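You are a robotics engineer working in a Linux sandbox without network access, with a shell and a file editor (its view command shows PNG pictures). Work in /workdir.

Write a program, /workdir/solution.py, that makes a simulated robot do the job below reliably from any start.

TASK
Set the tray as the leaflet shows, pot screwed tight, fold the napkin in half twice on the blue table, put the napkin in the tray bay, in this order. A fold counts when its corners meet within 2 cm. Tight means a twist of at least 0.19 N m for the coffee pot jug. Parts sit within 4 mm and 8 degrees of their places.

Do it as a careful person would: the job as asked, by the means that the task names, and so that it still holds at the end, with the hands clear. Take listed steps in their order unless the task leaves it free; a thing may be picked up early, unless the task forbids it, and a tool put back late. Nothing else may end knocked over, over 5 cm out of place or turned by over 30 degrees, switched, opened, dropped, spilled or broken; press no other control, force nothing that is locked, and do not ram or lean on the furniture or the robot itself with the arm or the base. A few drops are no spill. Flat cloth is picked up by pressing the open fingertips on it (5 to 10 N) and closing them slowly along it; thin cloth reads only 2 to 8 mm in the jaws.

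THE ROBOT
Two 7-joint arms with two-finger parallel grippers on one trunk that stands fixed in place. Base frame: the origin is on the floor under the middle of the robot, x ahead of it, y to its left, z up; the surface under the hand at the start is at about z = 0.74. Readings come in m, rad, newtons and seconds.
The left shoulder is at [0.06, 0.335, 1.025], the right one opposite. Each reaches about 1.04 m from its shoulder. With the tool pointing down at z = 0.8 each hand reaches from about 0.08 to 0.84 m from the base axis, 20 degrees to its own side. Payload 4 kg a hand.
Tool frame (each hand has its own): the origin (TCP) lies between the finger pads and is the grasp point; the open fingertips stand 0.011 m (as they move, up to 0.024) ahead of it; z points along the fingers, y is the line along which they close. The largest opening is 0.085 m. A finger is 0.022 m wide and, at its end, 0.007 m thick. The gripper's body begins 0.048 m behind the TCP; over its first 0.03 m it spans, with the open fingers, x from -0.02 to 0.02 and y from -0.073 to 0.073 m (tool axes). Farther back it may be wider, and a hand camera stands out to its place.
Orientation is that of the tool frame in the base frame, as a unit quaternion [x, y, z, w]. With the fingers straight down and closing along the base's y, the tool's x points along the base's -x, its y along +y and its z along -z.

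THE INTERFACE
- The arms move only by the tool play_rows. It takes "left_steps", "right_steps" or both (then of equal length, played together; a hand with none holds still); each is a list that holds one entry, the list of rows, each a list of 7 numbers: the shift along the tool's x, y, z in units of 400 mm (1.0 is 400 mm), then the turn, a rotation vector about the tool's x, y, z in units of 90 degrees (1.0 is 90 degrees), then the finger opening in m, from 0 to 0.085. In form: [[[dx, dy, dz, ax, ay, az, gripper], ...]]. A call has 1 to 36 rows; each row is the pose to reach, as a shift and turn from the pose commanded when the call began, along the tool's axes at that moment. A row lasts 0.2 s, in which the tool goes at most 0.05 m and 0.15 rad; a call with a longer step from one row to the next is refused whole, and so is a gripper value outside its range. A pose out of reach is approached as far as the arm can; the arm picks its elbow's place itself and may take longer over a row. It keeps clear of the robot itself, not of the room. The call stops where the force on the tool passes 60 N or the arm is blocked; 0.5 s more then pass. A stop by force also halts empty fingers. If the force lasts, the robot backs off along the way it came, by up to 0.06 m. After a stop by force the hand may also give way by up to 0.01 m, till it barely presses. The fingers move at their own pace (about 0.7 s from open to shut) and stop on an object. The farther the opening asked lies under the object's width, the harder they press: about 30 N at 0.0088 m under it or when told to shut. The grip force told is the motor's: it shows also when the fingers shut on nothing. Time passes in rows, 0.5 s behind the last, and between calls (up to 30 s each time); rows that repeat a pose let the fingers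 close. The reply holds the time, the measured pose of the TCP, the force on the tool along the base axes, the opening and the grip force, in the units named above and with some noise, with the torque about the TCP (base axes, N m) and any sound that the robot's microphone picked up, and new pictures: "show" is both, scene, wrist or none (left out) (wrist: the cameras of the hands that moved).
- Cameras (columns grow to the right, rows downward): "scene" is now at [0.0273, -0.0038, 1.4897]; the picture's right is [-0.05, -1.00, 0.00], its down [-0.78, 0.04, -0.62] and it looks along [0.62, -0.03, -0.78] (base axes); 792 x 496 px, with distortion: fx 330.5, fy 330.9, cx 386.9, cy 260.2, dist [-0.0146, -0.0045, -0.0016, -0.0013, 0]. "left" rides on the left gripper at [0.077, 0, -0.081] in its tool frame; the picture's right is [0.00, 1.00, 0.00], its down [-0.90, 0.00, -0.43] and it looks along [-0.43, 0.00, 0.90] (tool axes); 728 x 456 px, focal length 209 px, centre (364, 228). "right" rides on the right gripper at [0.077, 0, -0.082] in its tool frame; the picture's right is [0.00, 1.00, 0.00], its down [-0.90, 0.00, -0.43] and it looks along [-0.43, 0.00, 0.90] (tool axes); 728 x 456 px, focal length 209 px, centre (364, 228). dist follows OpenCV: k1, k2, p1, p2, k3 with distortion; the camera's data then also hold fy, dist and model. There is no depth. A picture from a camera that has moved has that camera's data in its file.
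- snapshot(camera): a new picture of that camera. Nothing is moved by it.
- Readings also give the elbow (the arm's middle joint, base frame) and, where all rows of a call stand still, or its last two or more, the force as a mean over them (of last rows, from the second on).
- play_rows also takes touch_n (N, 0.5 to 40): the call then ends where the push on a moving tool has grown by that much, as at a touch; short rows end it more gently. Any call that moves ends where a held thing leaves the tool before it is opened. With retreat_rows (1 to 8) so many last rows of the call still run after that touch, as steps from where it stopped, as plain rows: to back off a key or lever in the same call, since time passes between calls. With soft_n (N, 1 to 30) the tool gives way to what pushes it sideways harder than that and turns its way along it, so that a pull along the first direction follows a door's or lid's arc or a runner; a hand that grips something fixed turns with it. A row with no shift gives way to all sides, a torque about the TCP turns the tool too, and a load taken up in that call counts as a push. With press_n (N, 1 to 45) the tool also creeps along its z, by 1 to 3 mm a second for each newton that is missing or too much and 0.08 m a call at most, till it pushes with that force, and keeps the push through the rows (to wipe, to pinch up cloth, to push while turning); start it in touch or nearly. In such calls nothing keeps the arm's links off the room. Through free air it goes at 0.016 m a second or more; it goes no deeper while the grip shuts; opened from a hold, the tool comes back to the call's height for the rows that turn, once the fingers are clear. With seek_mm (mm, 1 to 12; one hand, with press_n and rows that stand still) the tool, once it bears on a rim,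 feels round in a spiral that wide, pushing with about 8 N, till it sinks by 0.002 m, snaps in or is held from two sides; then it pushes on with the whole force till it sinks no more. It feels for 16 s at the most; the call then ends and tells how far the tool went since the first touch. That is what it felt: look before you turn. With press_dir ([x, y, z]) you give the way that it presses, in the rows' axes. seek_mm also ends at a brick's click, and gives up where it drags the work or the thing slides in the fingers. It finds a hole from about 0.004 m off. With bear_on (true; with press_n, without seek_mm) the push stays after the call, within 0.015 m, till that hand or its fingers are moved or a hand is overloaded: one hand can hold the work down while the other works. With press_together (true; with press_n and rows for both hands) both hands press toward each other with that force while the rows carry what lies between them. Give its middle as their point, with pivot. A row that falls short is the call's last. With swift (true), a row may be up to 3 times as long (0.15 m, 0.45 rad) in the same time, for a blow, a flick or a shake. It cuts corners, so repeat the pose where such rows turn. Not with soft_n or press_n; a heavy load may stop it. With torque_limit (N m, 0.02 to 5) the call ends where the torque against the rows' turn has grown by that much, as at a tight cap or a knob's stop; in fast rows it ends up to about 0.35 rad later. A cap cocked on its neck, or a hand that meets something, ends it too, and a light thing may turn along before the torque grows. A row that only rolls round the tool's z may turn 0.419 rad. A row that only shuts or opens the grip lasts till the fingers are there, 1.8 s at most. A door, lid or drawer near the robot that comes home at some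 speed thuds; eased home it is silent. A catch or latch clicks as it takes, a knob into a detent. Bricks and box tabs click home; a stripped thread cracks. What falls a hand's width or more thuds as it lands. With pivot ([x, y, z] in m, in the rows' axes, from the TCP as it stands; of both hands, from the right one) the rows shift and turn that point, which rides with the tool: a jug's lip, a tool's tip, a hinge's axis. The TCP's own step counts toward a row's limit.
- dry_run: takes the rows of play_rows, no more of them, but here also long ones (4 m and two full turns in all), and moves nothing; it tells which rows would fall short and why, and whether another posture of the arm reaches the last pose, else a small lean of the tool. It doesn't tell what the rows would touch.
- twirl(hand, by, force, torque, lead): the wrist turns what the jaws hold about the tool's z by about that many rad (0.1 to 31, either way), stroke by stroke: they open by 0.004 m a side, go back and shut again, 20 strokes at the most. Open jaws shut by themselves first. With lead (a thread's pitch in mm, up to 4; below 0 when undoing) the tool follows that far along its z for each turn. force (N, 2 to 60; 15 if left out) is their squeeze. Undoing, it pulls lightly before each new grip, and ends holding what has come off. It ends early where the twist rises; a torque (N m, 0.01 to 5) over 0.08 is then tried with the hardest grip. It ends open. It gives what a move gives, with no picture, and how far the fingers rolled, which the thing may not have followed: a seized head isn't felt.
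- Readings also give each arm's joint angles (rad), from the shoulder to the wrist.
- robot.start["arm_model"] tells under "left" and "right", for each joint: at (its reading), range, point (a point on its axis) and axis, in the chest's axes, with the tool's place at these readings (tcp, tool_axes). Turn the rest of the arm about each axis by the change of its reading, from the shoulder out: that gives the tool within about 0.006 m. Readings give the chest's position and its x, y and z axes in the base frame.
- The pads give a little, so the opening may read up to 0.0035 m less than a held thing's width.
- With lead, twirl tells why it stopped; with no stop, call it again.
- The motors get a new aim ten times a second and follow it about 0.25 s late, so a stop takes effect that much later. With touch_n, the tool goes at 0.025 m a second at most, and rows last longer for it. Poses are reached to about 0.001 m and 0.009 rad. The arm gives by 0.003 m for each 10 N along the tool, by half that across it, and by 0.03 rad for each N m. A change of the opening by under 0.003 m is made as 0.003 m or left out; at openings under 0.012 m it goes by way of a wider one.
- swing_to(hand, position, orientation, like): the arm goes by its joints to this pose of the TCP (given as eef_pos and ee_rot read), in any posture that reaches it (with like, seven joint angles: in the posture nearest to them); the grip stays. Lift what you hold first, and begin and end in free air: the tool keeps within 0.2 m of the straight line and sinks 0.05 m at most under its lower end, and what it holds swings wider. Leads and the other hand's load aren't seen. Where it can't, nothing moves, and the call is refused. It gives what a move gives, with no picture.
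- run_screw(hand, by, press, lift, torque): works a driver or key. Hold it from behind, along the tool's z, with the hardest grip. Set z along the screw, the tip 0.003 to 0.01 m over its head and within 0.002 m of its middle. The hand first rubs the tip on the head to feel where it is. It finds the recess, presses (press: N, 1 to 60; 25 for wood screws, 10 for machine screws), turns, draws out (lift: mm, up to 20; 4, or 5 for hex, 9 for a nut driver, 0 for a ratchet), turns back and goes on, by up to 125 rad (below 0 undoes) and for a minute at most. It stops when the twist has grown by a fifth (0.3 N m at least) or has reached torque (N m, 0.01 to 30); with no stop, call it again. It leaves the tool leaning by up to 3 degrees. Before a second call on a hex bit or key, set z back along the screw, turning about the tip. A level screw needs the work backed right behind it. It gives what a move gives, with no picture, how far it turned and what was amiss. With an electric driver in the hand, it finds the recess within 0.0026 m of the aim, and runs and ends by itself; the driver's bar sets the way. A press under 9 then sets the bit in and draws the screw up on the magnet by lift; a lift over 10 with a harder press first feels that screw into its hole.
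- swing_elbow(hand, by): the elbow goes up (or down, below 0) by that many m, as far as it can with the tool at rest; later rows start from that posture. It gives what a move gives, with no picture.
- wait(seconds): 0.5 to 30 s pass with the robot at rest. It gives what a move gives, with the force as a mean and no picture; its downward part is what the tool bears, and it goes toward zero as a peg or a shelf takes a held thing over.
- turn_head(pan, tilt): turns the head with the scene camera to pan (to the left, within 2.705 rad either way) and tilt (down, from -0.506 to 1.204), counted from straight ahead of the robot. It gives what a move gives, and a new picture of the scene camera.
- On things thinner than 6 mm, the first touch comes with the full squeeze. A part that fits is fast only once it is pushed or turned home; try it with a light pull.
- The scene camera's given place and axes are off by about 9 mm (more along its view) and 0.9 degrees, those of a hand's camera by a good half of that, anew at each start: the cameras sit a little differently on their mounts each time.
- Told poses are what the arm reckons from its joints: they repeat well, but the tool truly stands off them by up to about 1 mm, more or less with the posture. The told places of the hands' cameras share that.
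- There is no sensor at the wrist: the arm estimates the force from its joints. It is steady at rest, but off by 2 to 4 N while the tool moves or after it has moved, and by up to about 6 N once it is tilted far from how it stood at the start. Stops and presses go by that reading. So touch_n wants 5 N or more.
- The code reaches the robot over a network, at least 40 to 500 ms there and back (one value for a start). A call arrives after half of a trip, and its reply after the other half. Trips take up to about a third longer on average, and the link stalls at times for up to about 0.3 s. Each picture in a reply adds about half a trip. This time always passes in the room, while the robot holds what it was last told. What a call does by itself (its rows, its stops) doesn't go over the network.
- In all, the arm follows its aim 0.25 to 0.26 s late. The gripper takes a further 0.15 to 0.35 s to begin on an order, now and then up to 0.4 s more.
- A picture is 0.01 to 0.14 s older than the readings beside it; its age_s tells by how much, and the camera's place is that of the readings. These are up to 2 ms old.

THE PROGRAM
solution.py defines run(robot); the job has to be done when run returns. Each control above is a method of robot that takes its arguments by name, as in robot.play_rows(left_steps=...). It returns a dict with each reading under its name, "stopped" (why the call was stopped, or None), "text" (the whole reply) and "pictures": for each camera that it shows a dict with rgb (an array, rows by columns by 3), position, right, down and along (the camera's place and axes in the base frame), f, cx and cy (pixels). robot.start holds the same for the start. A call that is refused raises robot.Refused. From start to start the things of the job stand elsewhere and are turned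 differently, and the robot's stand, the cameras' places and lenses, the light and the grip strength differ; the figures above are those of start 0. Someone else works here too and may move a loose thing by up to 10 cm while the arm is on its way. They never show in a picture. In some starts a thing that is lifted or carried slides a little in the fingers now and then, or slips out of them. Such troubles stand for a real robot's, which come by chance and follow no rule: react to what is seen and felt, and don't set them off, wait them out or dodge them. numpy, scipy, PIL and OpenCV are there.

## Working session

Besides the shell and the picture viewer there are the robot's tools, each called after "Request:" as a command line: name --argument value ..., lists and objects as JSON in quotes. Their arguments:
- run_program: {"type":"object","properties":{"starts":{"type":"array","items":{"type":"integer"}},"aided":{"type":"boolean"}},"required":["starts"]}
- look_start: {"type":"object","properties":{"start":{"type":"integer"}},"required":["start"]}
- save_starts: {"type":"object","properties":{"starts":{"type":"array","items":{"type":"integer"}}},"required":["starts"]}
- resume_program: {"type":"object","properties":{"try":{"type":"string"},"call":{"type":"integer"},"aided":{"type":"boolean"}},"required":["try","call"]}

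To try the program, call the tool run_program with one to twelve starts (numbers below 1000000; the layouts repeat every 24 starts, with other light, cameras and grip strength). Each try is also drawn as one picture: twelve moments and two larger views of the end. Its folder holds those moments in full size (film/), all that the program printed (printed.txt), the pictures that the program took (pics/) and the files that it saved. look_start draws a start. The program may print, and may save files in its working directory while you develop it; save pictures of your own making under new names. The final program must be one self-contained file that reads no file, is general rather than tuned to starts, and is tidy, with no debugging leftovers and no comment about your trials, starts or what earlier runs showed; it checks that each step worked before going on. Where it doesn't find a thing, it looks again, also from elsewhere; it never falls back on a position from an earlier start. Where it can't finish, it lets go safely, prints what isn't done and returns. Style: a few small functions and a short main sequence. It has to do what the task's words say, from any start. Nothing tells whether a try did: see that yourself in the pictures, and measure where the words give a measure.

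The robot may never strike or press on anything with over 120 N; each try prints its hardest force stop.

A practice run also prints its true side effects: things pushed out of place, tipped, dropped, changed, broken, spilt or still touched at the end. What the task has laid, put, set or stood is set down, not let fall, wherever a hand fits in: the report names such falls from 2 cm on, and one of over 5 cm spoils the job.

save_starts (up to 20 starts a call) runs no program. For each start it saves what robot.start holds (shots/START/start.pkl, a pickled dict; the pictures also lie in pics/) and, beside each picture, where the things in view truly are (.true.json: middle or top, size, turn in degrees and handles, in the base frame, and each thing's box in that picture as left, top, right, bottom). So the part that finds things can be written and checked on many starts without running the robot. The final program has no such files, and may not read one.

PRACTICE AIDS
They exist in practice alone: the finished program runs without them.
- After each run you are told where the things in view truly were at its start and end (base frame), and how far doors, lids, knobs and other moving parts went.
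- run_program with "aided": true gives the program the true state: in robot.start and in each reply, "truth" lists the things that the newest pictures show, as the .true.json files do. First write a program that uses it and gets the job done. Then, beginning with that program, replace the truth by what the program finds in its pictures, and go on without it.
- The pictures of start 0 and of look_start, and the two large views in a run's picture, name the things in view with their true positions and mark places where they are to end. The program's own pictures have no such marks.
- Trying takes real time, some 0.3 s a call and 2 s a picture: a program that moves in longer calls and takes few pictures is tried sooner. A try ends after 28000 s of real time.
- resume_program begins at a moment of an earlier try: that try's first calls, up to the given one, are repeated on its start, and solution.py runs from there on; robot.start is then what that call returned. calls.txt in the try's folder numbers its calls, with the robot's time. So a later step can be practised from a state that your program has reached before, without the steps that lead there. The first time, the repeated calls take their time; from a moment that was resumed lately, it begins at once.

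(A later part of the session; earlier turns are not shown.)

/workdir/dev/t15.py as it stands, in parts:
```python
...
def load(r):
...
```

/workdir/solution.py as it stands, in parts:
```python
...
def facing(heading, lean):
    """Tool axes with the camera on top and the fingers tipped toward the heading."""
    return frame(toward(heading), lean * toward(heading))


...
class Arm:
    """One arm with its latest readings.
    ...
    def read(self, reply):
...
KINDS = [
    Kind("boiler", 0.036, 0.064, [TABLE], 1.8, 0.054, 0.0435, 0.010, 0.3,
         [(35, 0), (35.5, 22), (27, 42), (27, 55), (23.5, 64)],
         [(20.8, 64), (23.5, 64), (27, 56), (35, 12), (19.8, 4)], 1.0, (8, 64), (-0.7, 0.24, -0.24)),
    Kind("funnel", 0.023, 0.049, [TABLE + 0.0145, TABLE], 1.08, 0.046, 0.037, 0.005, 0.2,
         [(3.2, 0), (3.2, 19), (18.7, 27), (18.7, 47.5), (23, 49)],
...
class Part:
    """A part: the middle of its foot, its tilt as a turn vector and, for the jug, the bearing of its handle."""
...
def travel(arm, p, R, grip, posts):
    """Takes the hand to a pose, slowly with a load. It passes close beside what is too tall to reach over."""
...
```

View /workdir/runs/086_start2104/film.png

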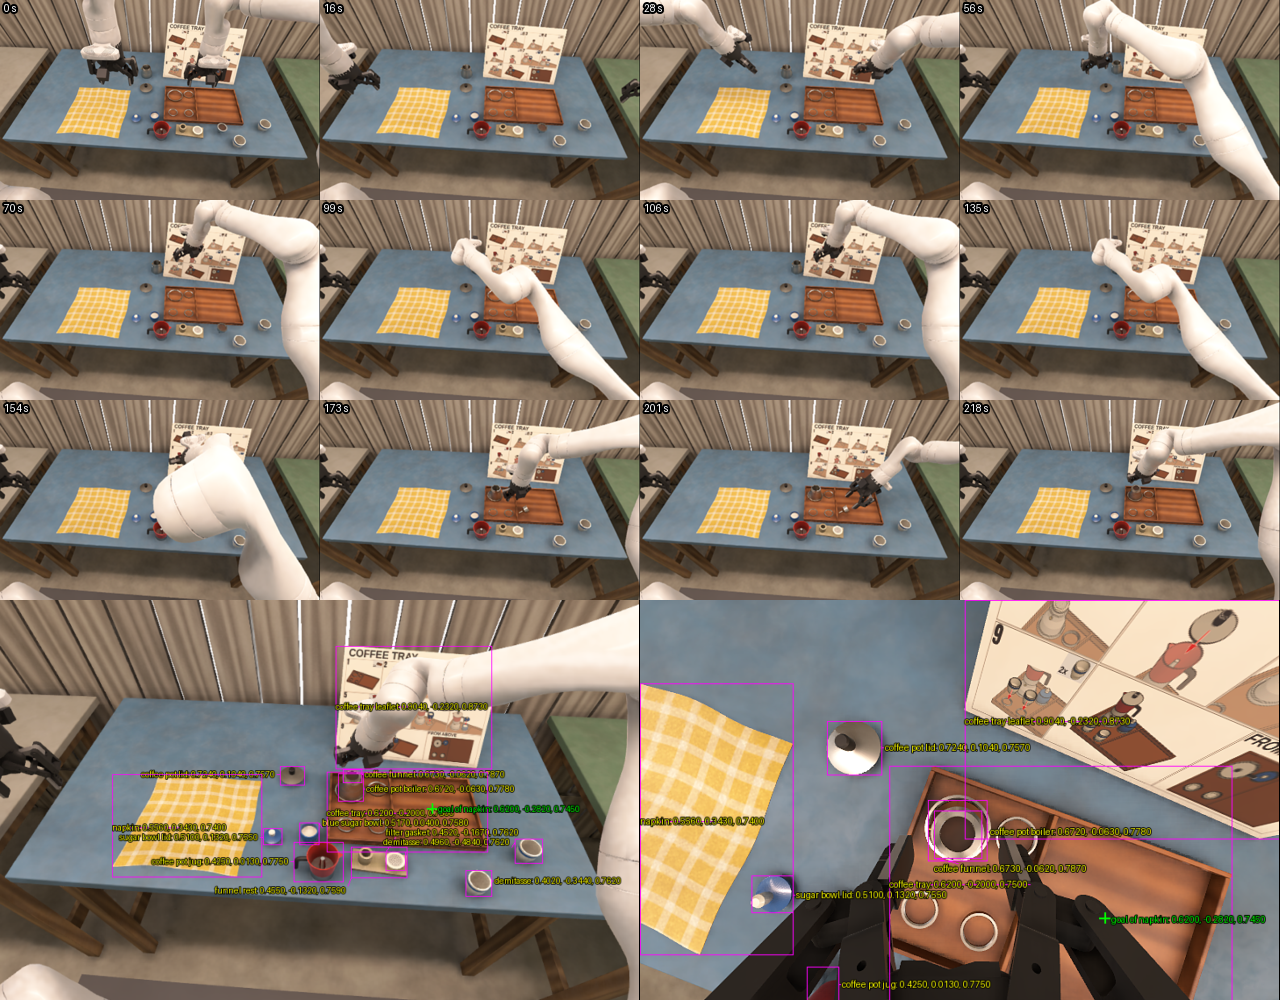

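```bash
cd /workdir; python - <<'E'
import glob
from PIL import Image
f=sorted(glob.glob('runs/086_start2104/pics/*_right.png')); print([x[-13:-10] for x in f])
f=[x for x in f if '000_' not in x]
import json
for x in f: print(x[-13:-10], [round(v,3) for v in json.load(open(x[:-4]+'.json'))['position']], [round(v,2) for v in json.load(open(x[:-4]+'.json'))['along']])
sel=[x for x in f if json.load(open(x[:-4]+'.json'))['position'][0]>0.75][:4]; print(sel)
im=Image.new('RGB',(1456,912))
for i,x in enumerate(sel): im.paste(Image.open(x),(728*(i%2),456*(i//2)))
im.save('v/m086.png')
E
```

```text
['034', '037', '043', '045', '048', '051', '057', '059', '062', '065', '072', '077', '083', '092', '094', '097', '105', '111']
034 [0.808, 0.096, 1.009] [0.05, 0.03, -1.0]
037 [0.857, 0.057, 0.965] [0.44, -0.08, -0.9]
043 [0.828, -0.082, 1.019] [-0.03, -0.02, -1.0]
045 [0.743, 0.097, 1.015] [-0.04, -0.02, -1.0]
048 [0.852, 0.038, 1.01] [0.05, 0.02, -1.0]
051 [0.857, 0.058, 0.966] [0.43, -0.08, -0.9]
057 [0.826, -0.084, 1.017] [-0.04, -0.01, -1.0]
059 [0.744, 0.097, 1.017] [-0.04, -0.02, -1.0]
062 [0.851, 0.038, 1.009] [0.05, 0.02, -1.0]
065 [0.856, 0.058, 0.967] [0.44, -0.07, -0.9]
072 [0.646, -0.069, 0.945] [0.42, 0.14, -0.9]
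077 [0.648, -0.071, 0.973] [0.41, 0.15, -0.9]
083 [0.514, -0.265, 0.944] [-0.24, -0.04, -0.97]
092 [0.633, -0.232, 1.02] [-0.4, -0.15, -0.9]
094 [0.565, -0.044, 1.021] [-0.4, -0.15, -0.9]
097 [0.694, -0.105, 1.021] [-0.41, -0.15, -0.9]
105 [0.692, -0.054, 0.992] [0.04, 0.01, -1.0]
111 [0.692, -0.055, 0.988] [0.04, 0.01, -1.0]
['runs/086_start2104/pics/034_right.png', 'runs/086_start2104/pics/037_right.png', 'runs/086_start2104/pics/043_right.png', 'runs/086_start2104/pics/048_right.png']
```

View /workdir/v/m086.png

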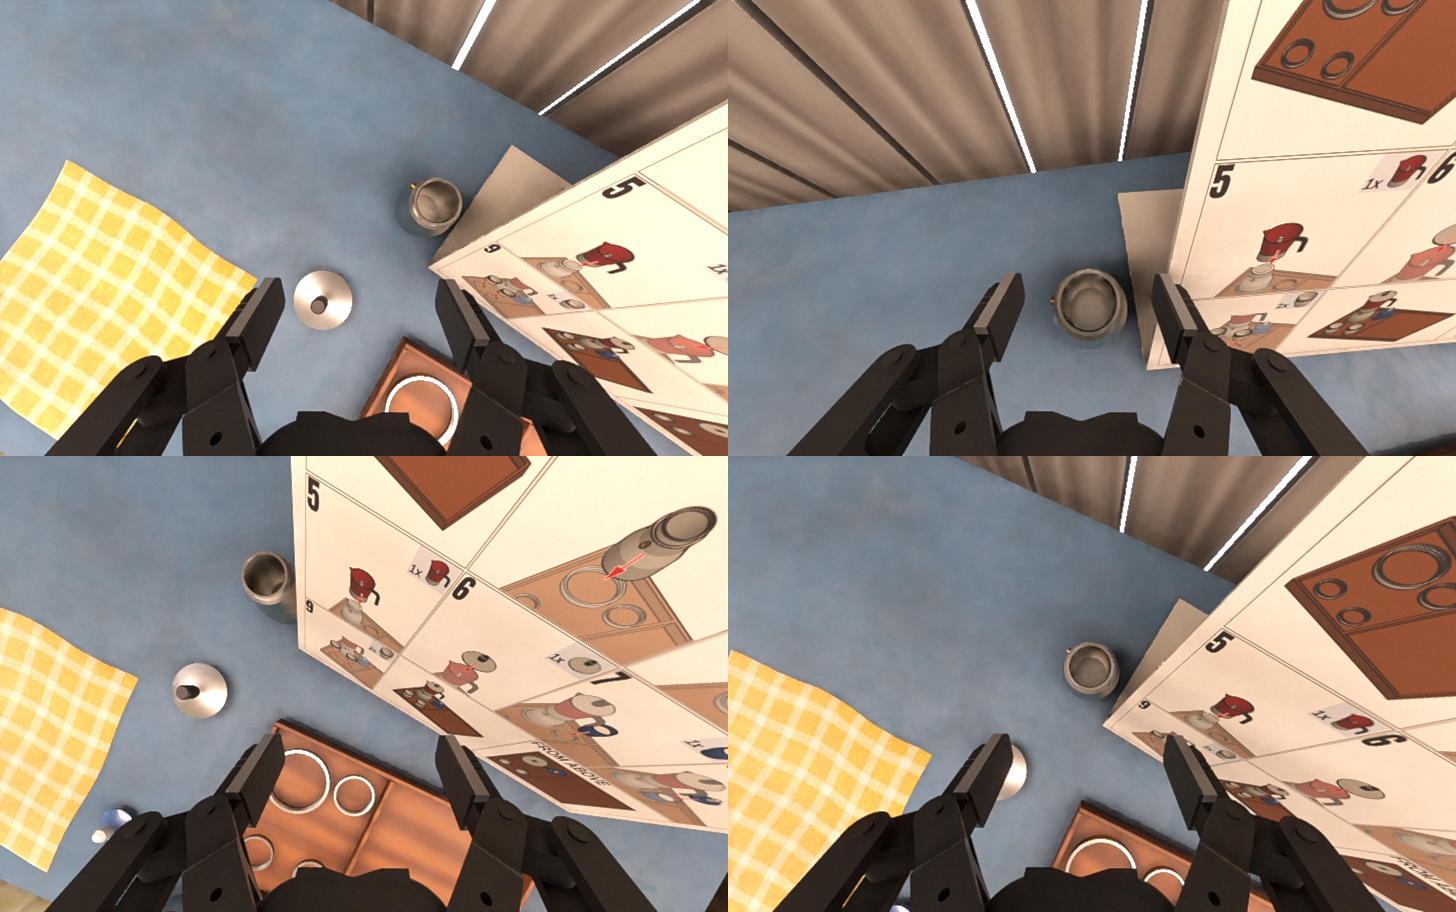

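```bash
cd /workdir; cmp solution.py release_086.py && grep -c "^def run" solution.py; diff release_085.py solution.py; grep -n "open(\|pickle\|truth" solution.py; timeout 90 python - <<'E'
import pickle, numpy as np, release_085 as O, solution as N
posts=pickle.load(open('dev/t2104.pkl','rb'))['posts']; rng=np.random.default_rng(0); same=n=0
for i in range(60):
    p0,p1=rng.uniform([.45,-.5,.8],[.75,.1,.95],(2,3)); h=rng.uniform(-1,1,2); out=[]
    for M in (O,N):
        a=M.Arm.__new__(M.Arm); a.shoulder=np.array([.06,-.335,1.025]); a.wrist_flipped=False; a.width=.06
        a.p,a.R=p0,M.facing(h[0],.3); a.load=M.Part(M.KINDS[0],p0-[0,0,.05]) if i%2 else None
        M.move=lambda paths,**k:out.append((np.array([q for q,_,_ in paths[a]]),k))
        M.travel(a,p1,M.facing(h[1],.3),.06,posts)
    n+=1; same+=np.array_equal(out[0][0],out[1][0]) and out[0][1]==out[1][1]
print(same,'of',n,'paths identical')
import glob
from PIL import Image
im=Image.new('RGB',(1456,912))
for r,s in enumerate((2105,2099)):
    for c,x in enumerate(sorted(glob.glob(f'runs/085_start{s}/pics/*_right.png'))[-2:]): im.paste(Image.open(x),(728*c,456*r))
im.save('v/m085.png')
E
```

```text
1
335,339c335,337
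< def travel(arm, p, R, grip, posts):
<     """Takes the hand to a pose, clear of the posts. A load goes low and slowly, and stays above what is under it."""
<     if arm.wrist_flipped and not arm.load:
<         arm.unwind()
<     body, gap, step = hand_points(max(arm.width, grip)), 0.035, 0.04
---
> def plan_way(arm, p, R, grip, posts, step):
>     """The poses that lead to this one, clear of the posts. A load goes low, and stays above what is under it."""
>     body, gap = hand_points(max(arm.width, grip)), 0.035
343c341
<         body, gap, step = np.r_[body, (rims - arm.p) @ arm.R], 0.012, 0.025
---
>         body, gap = np.r_[body, (rims - arm.p) @ arm.R], 0.012
359c357,368
<     poses = [(q, S, grip) for q, S in zip(min(ways, key=lambda way: way[0])[1], axes)]
---
>     return [(q, S, grip) for q, S in zip(min(ways, key=lambda way: way[0])[1], axes)]
> 
> 
> def travel(arm, p, R, grip, posts):
>     """Takes the hand to a pose, slowly with a load. It passes close beside what is too tall to reach over."""
>     if arm.wrist_flipped and not arm.load:
>         arm.unwind()
>     step = 0.025 if arm.load else 0.04
>     poses = plan_way(arm, p, R, grip, posts, step)
>     if not all(arm.reaches(q, S) for q, S, _ in poses):
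>         closer = plan_way(arm, p, R, grip, posts - np.outer(posts[:, 3] >= 1, [0, 0, 0.013, 0]), step)
>         poses = closer if all(arm.reaches(q, S) for q, S, _ in closer) else poses
60 of 60 paths identical
```

View /workdir/v/m085.png

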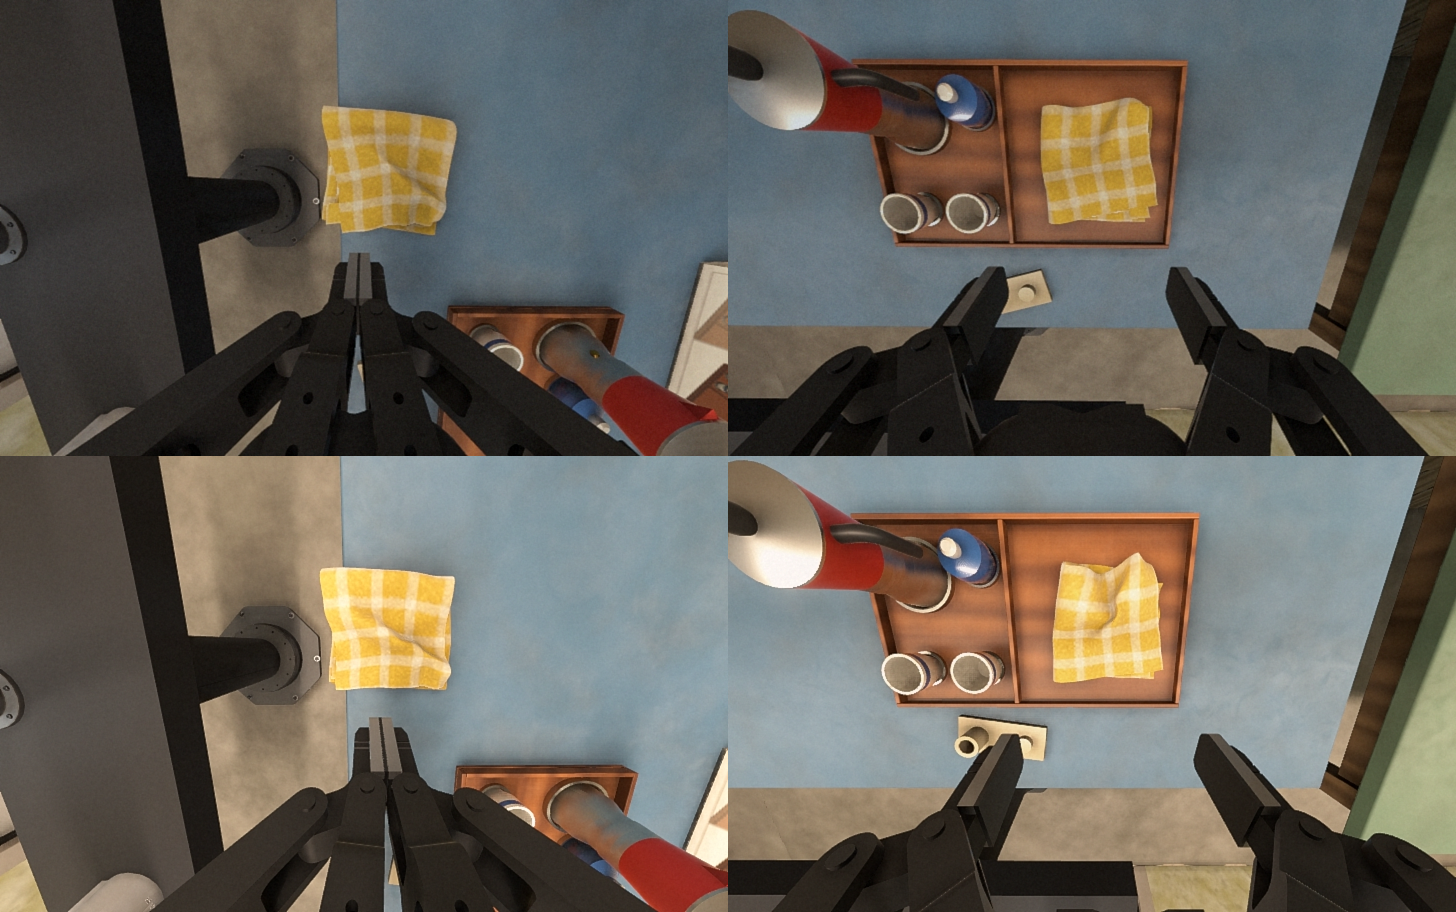

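View /workdir/runs/085_start2110/film.png

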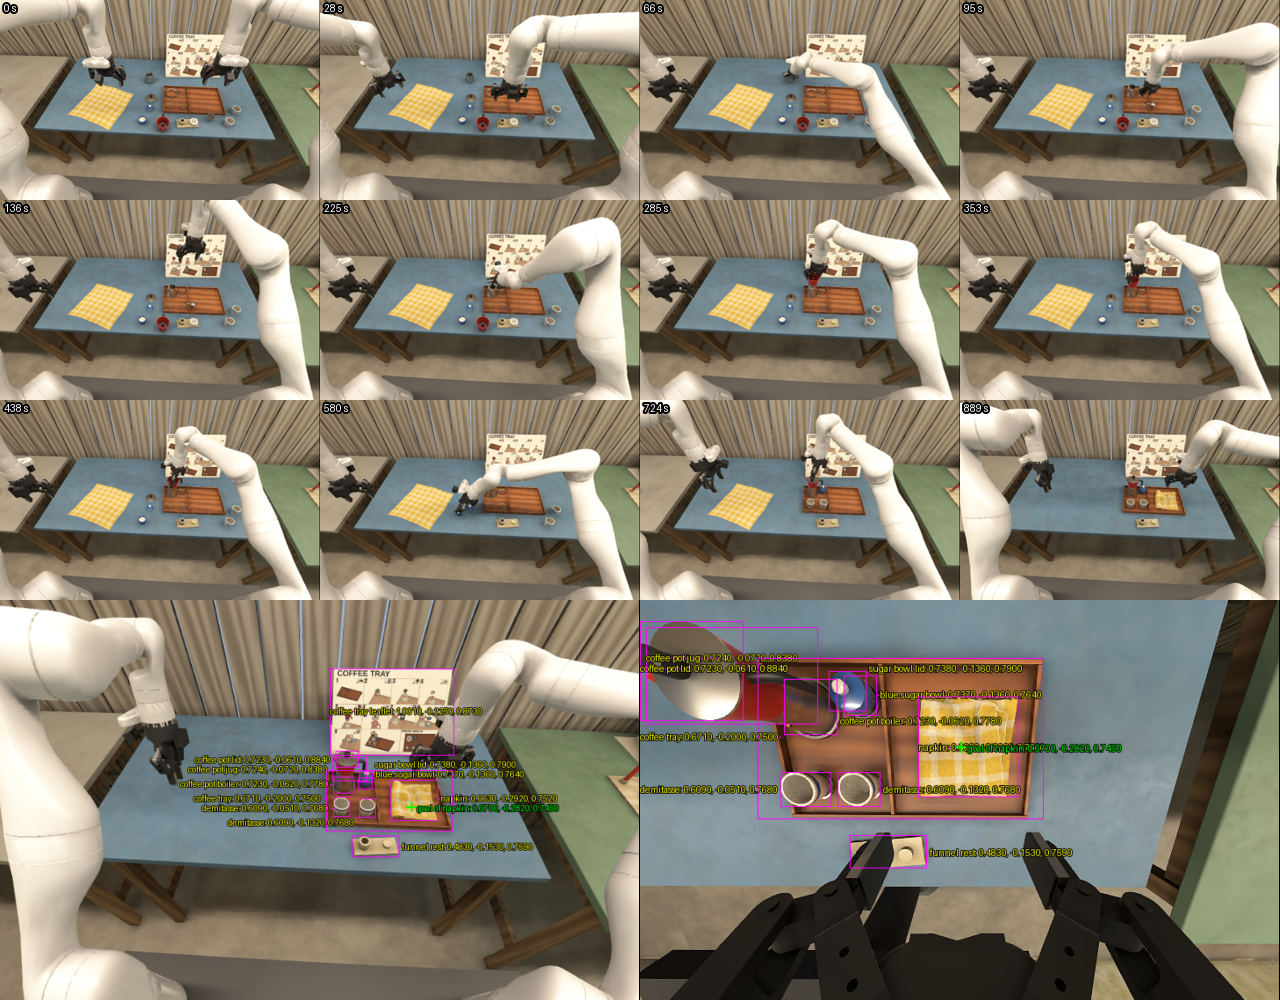

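```bash
cd /workdir; python - <<'E'
import glob
for d in sorted(glob.glob('runs/085*'))+['runs/084_start2096','runs/084_start2097']:
    t=[float(l.split()[1]) for l in open(d+'/calls.txt')]
    print(d,'long pauses (searches) at',[int(b) for a,b in zip(t,t[1:]) if b-a>13], repr(open(d+'/printed.txt').read()[:90]))
E
cmp solution.py release_086.py
```

```text
runs/085_start2099 long pauses (searches) at [47, 311] ''
runs/085_start2100 long pauses (searches) at [49, 539] ''
runs/085_start2102 long pauses (searches) at [50] ''
runs/085_start2103 long pauses (searches) at [50] ''
runs/085_start2104 long pauses (searches) at [49, 74] 'Stopped: the boiler could not be gripped. Not done: set the tray, fold the napkin twice, p'
runs/085_start2105 long pauses (searches) at [46] ''
runs/085_start2108 long pauses (searches) at [52] ''
runs/085_start2110 long pauses (searches) at [59, 126, 173, 213, 579] ''
runs/084_start2096 long pauses (searches) at [46, 321] ''
runs/084_start2097 long pauses (searches) at [50, 536] ''
```

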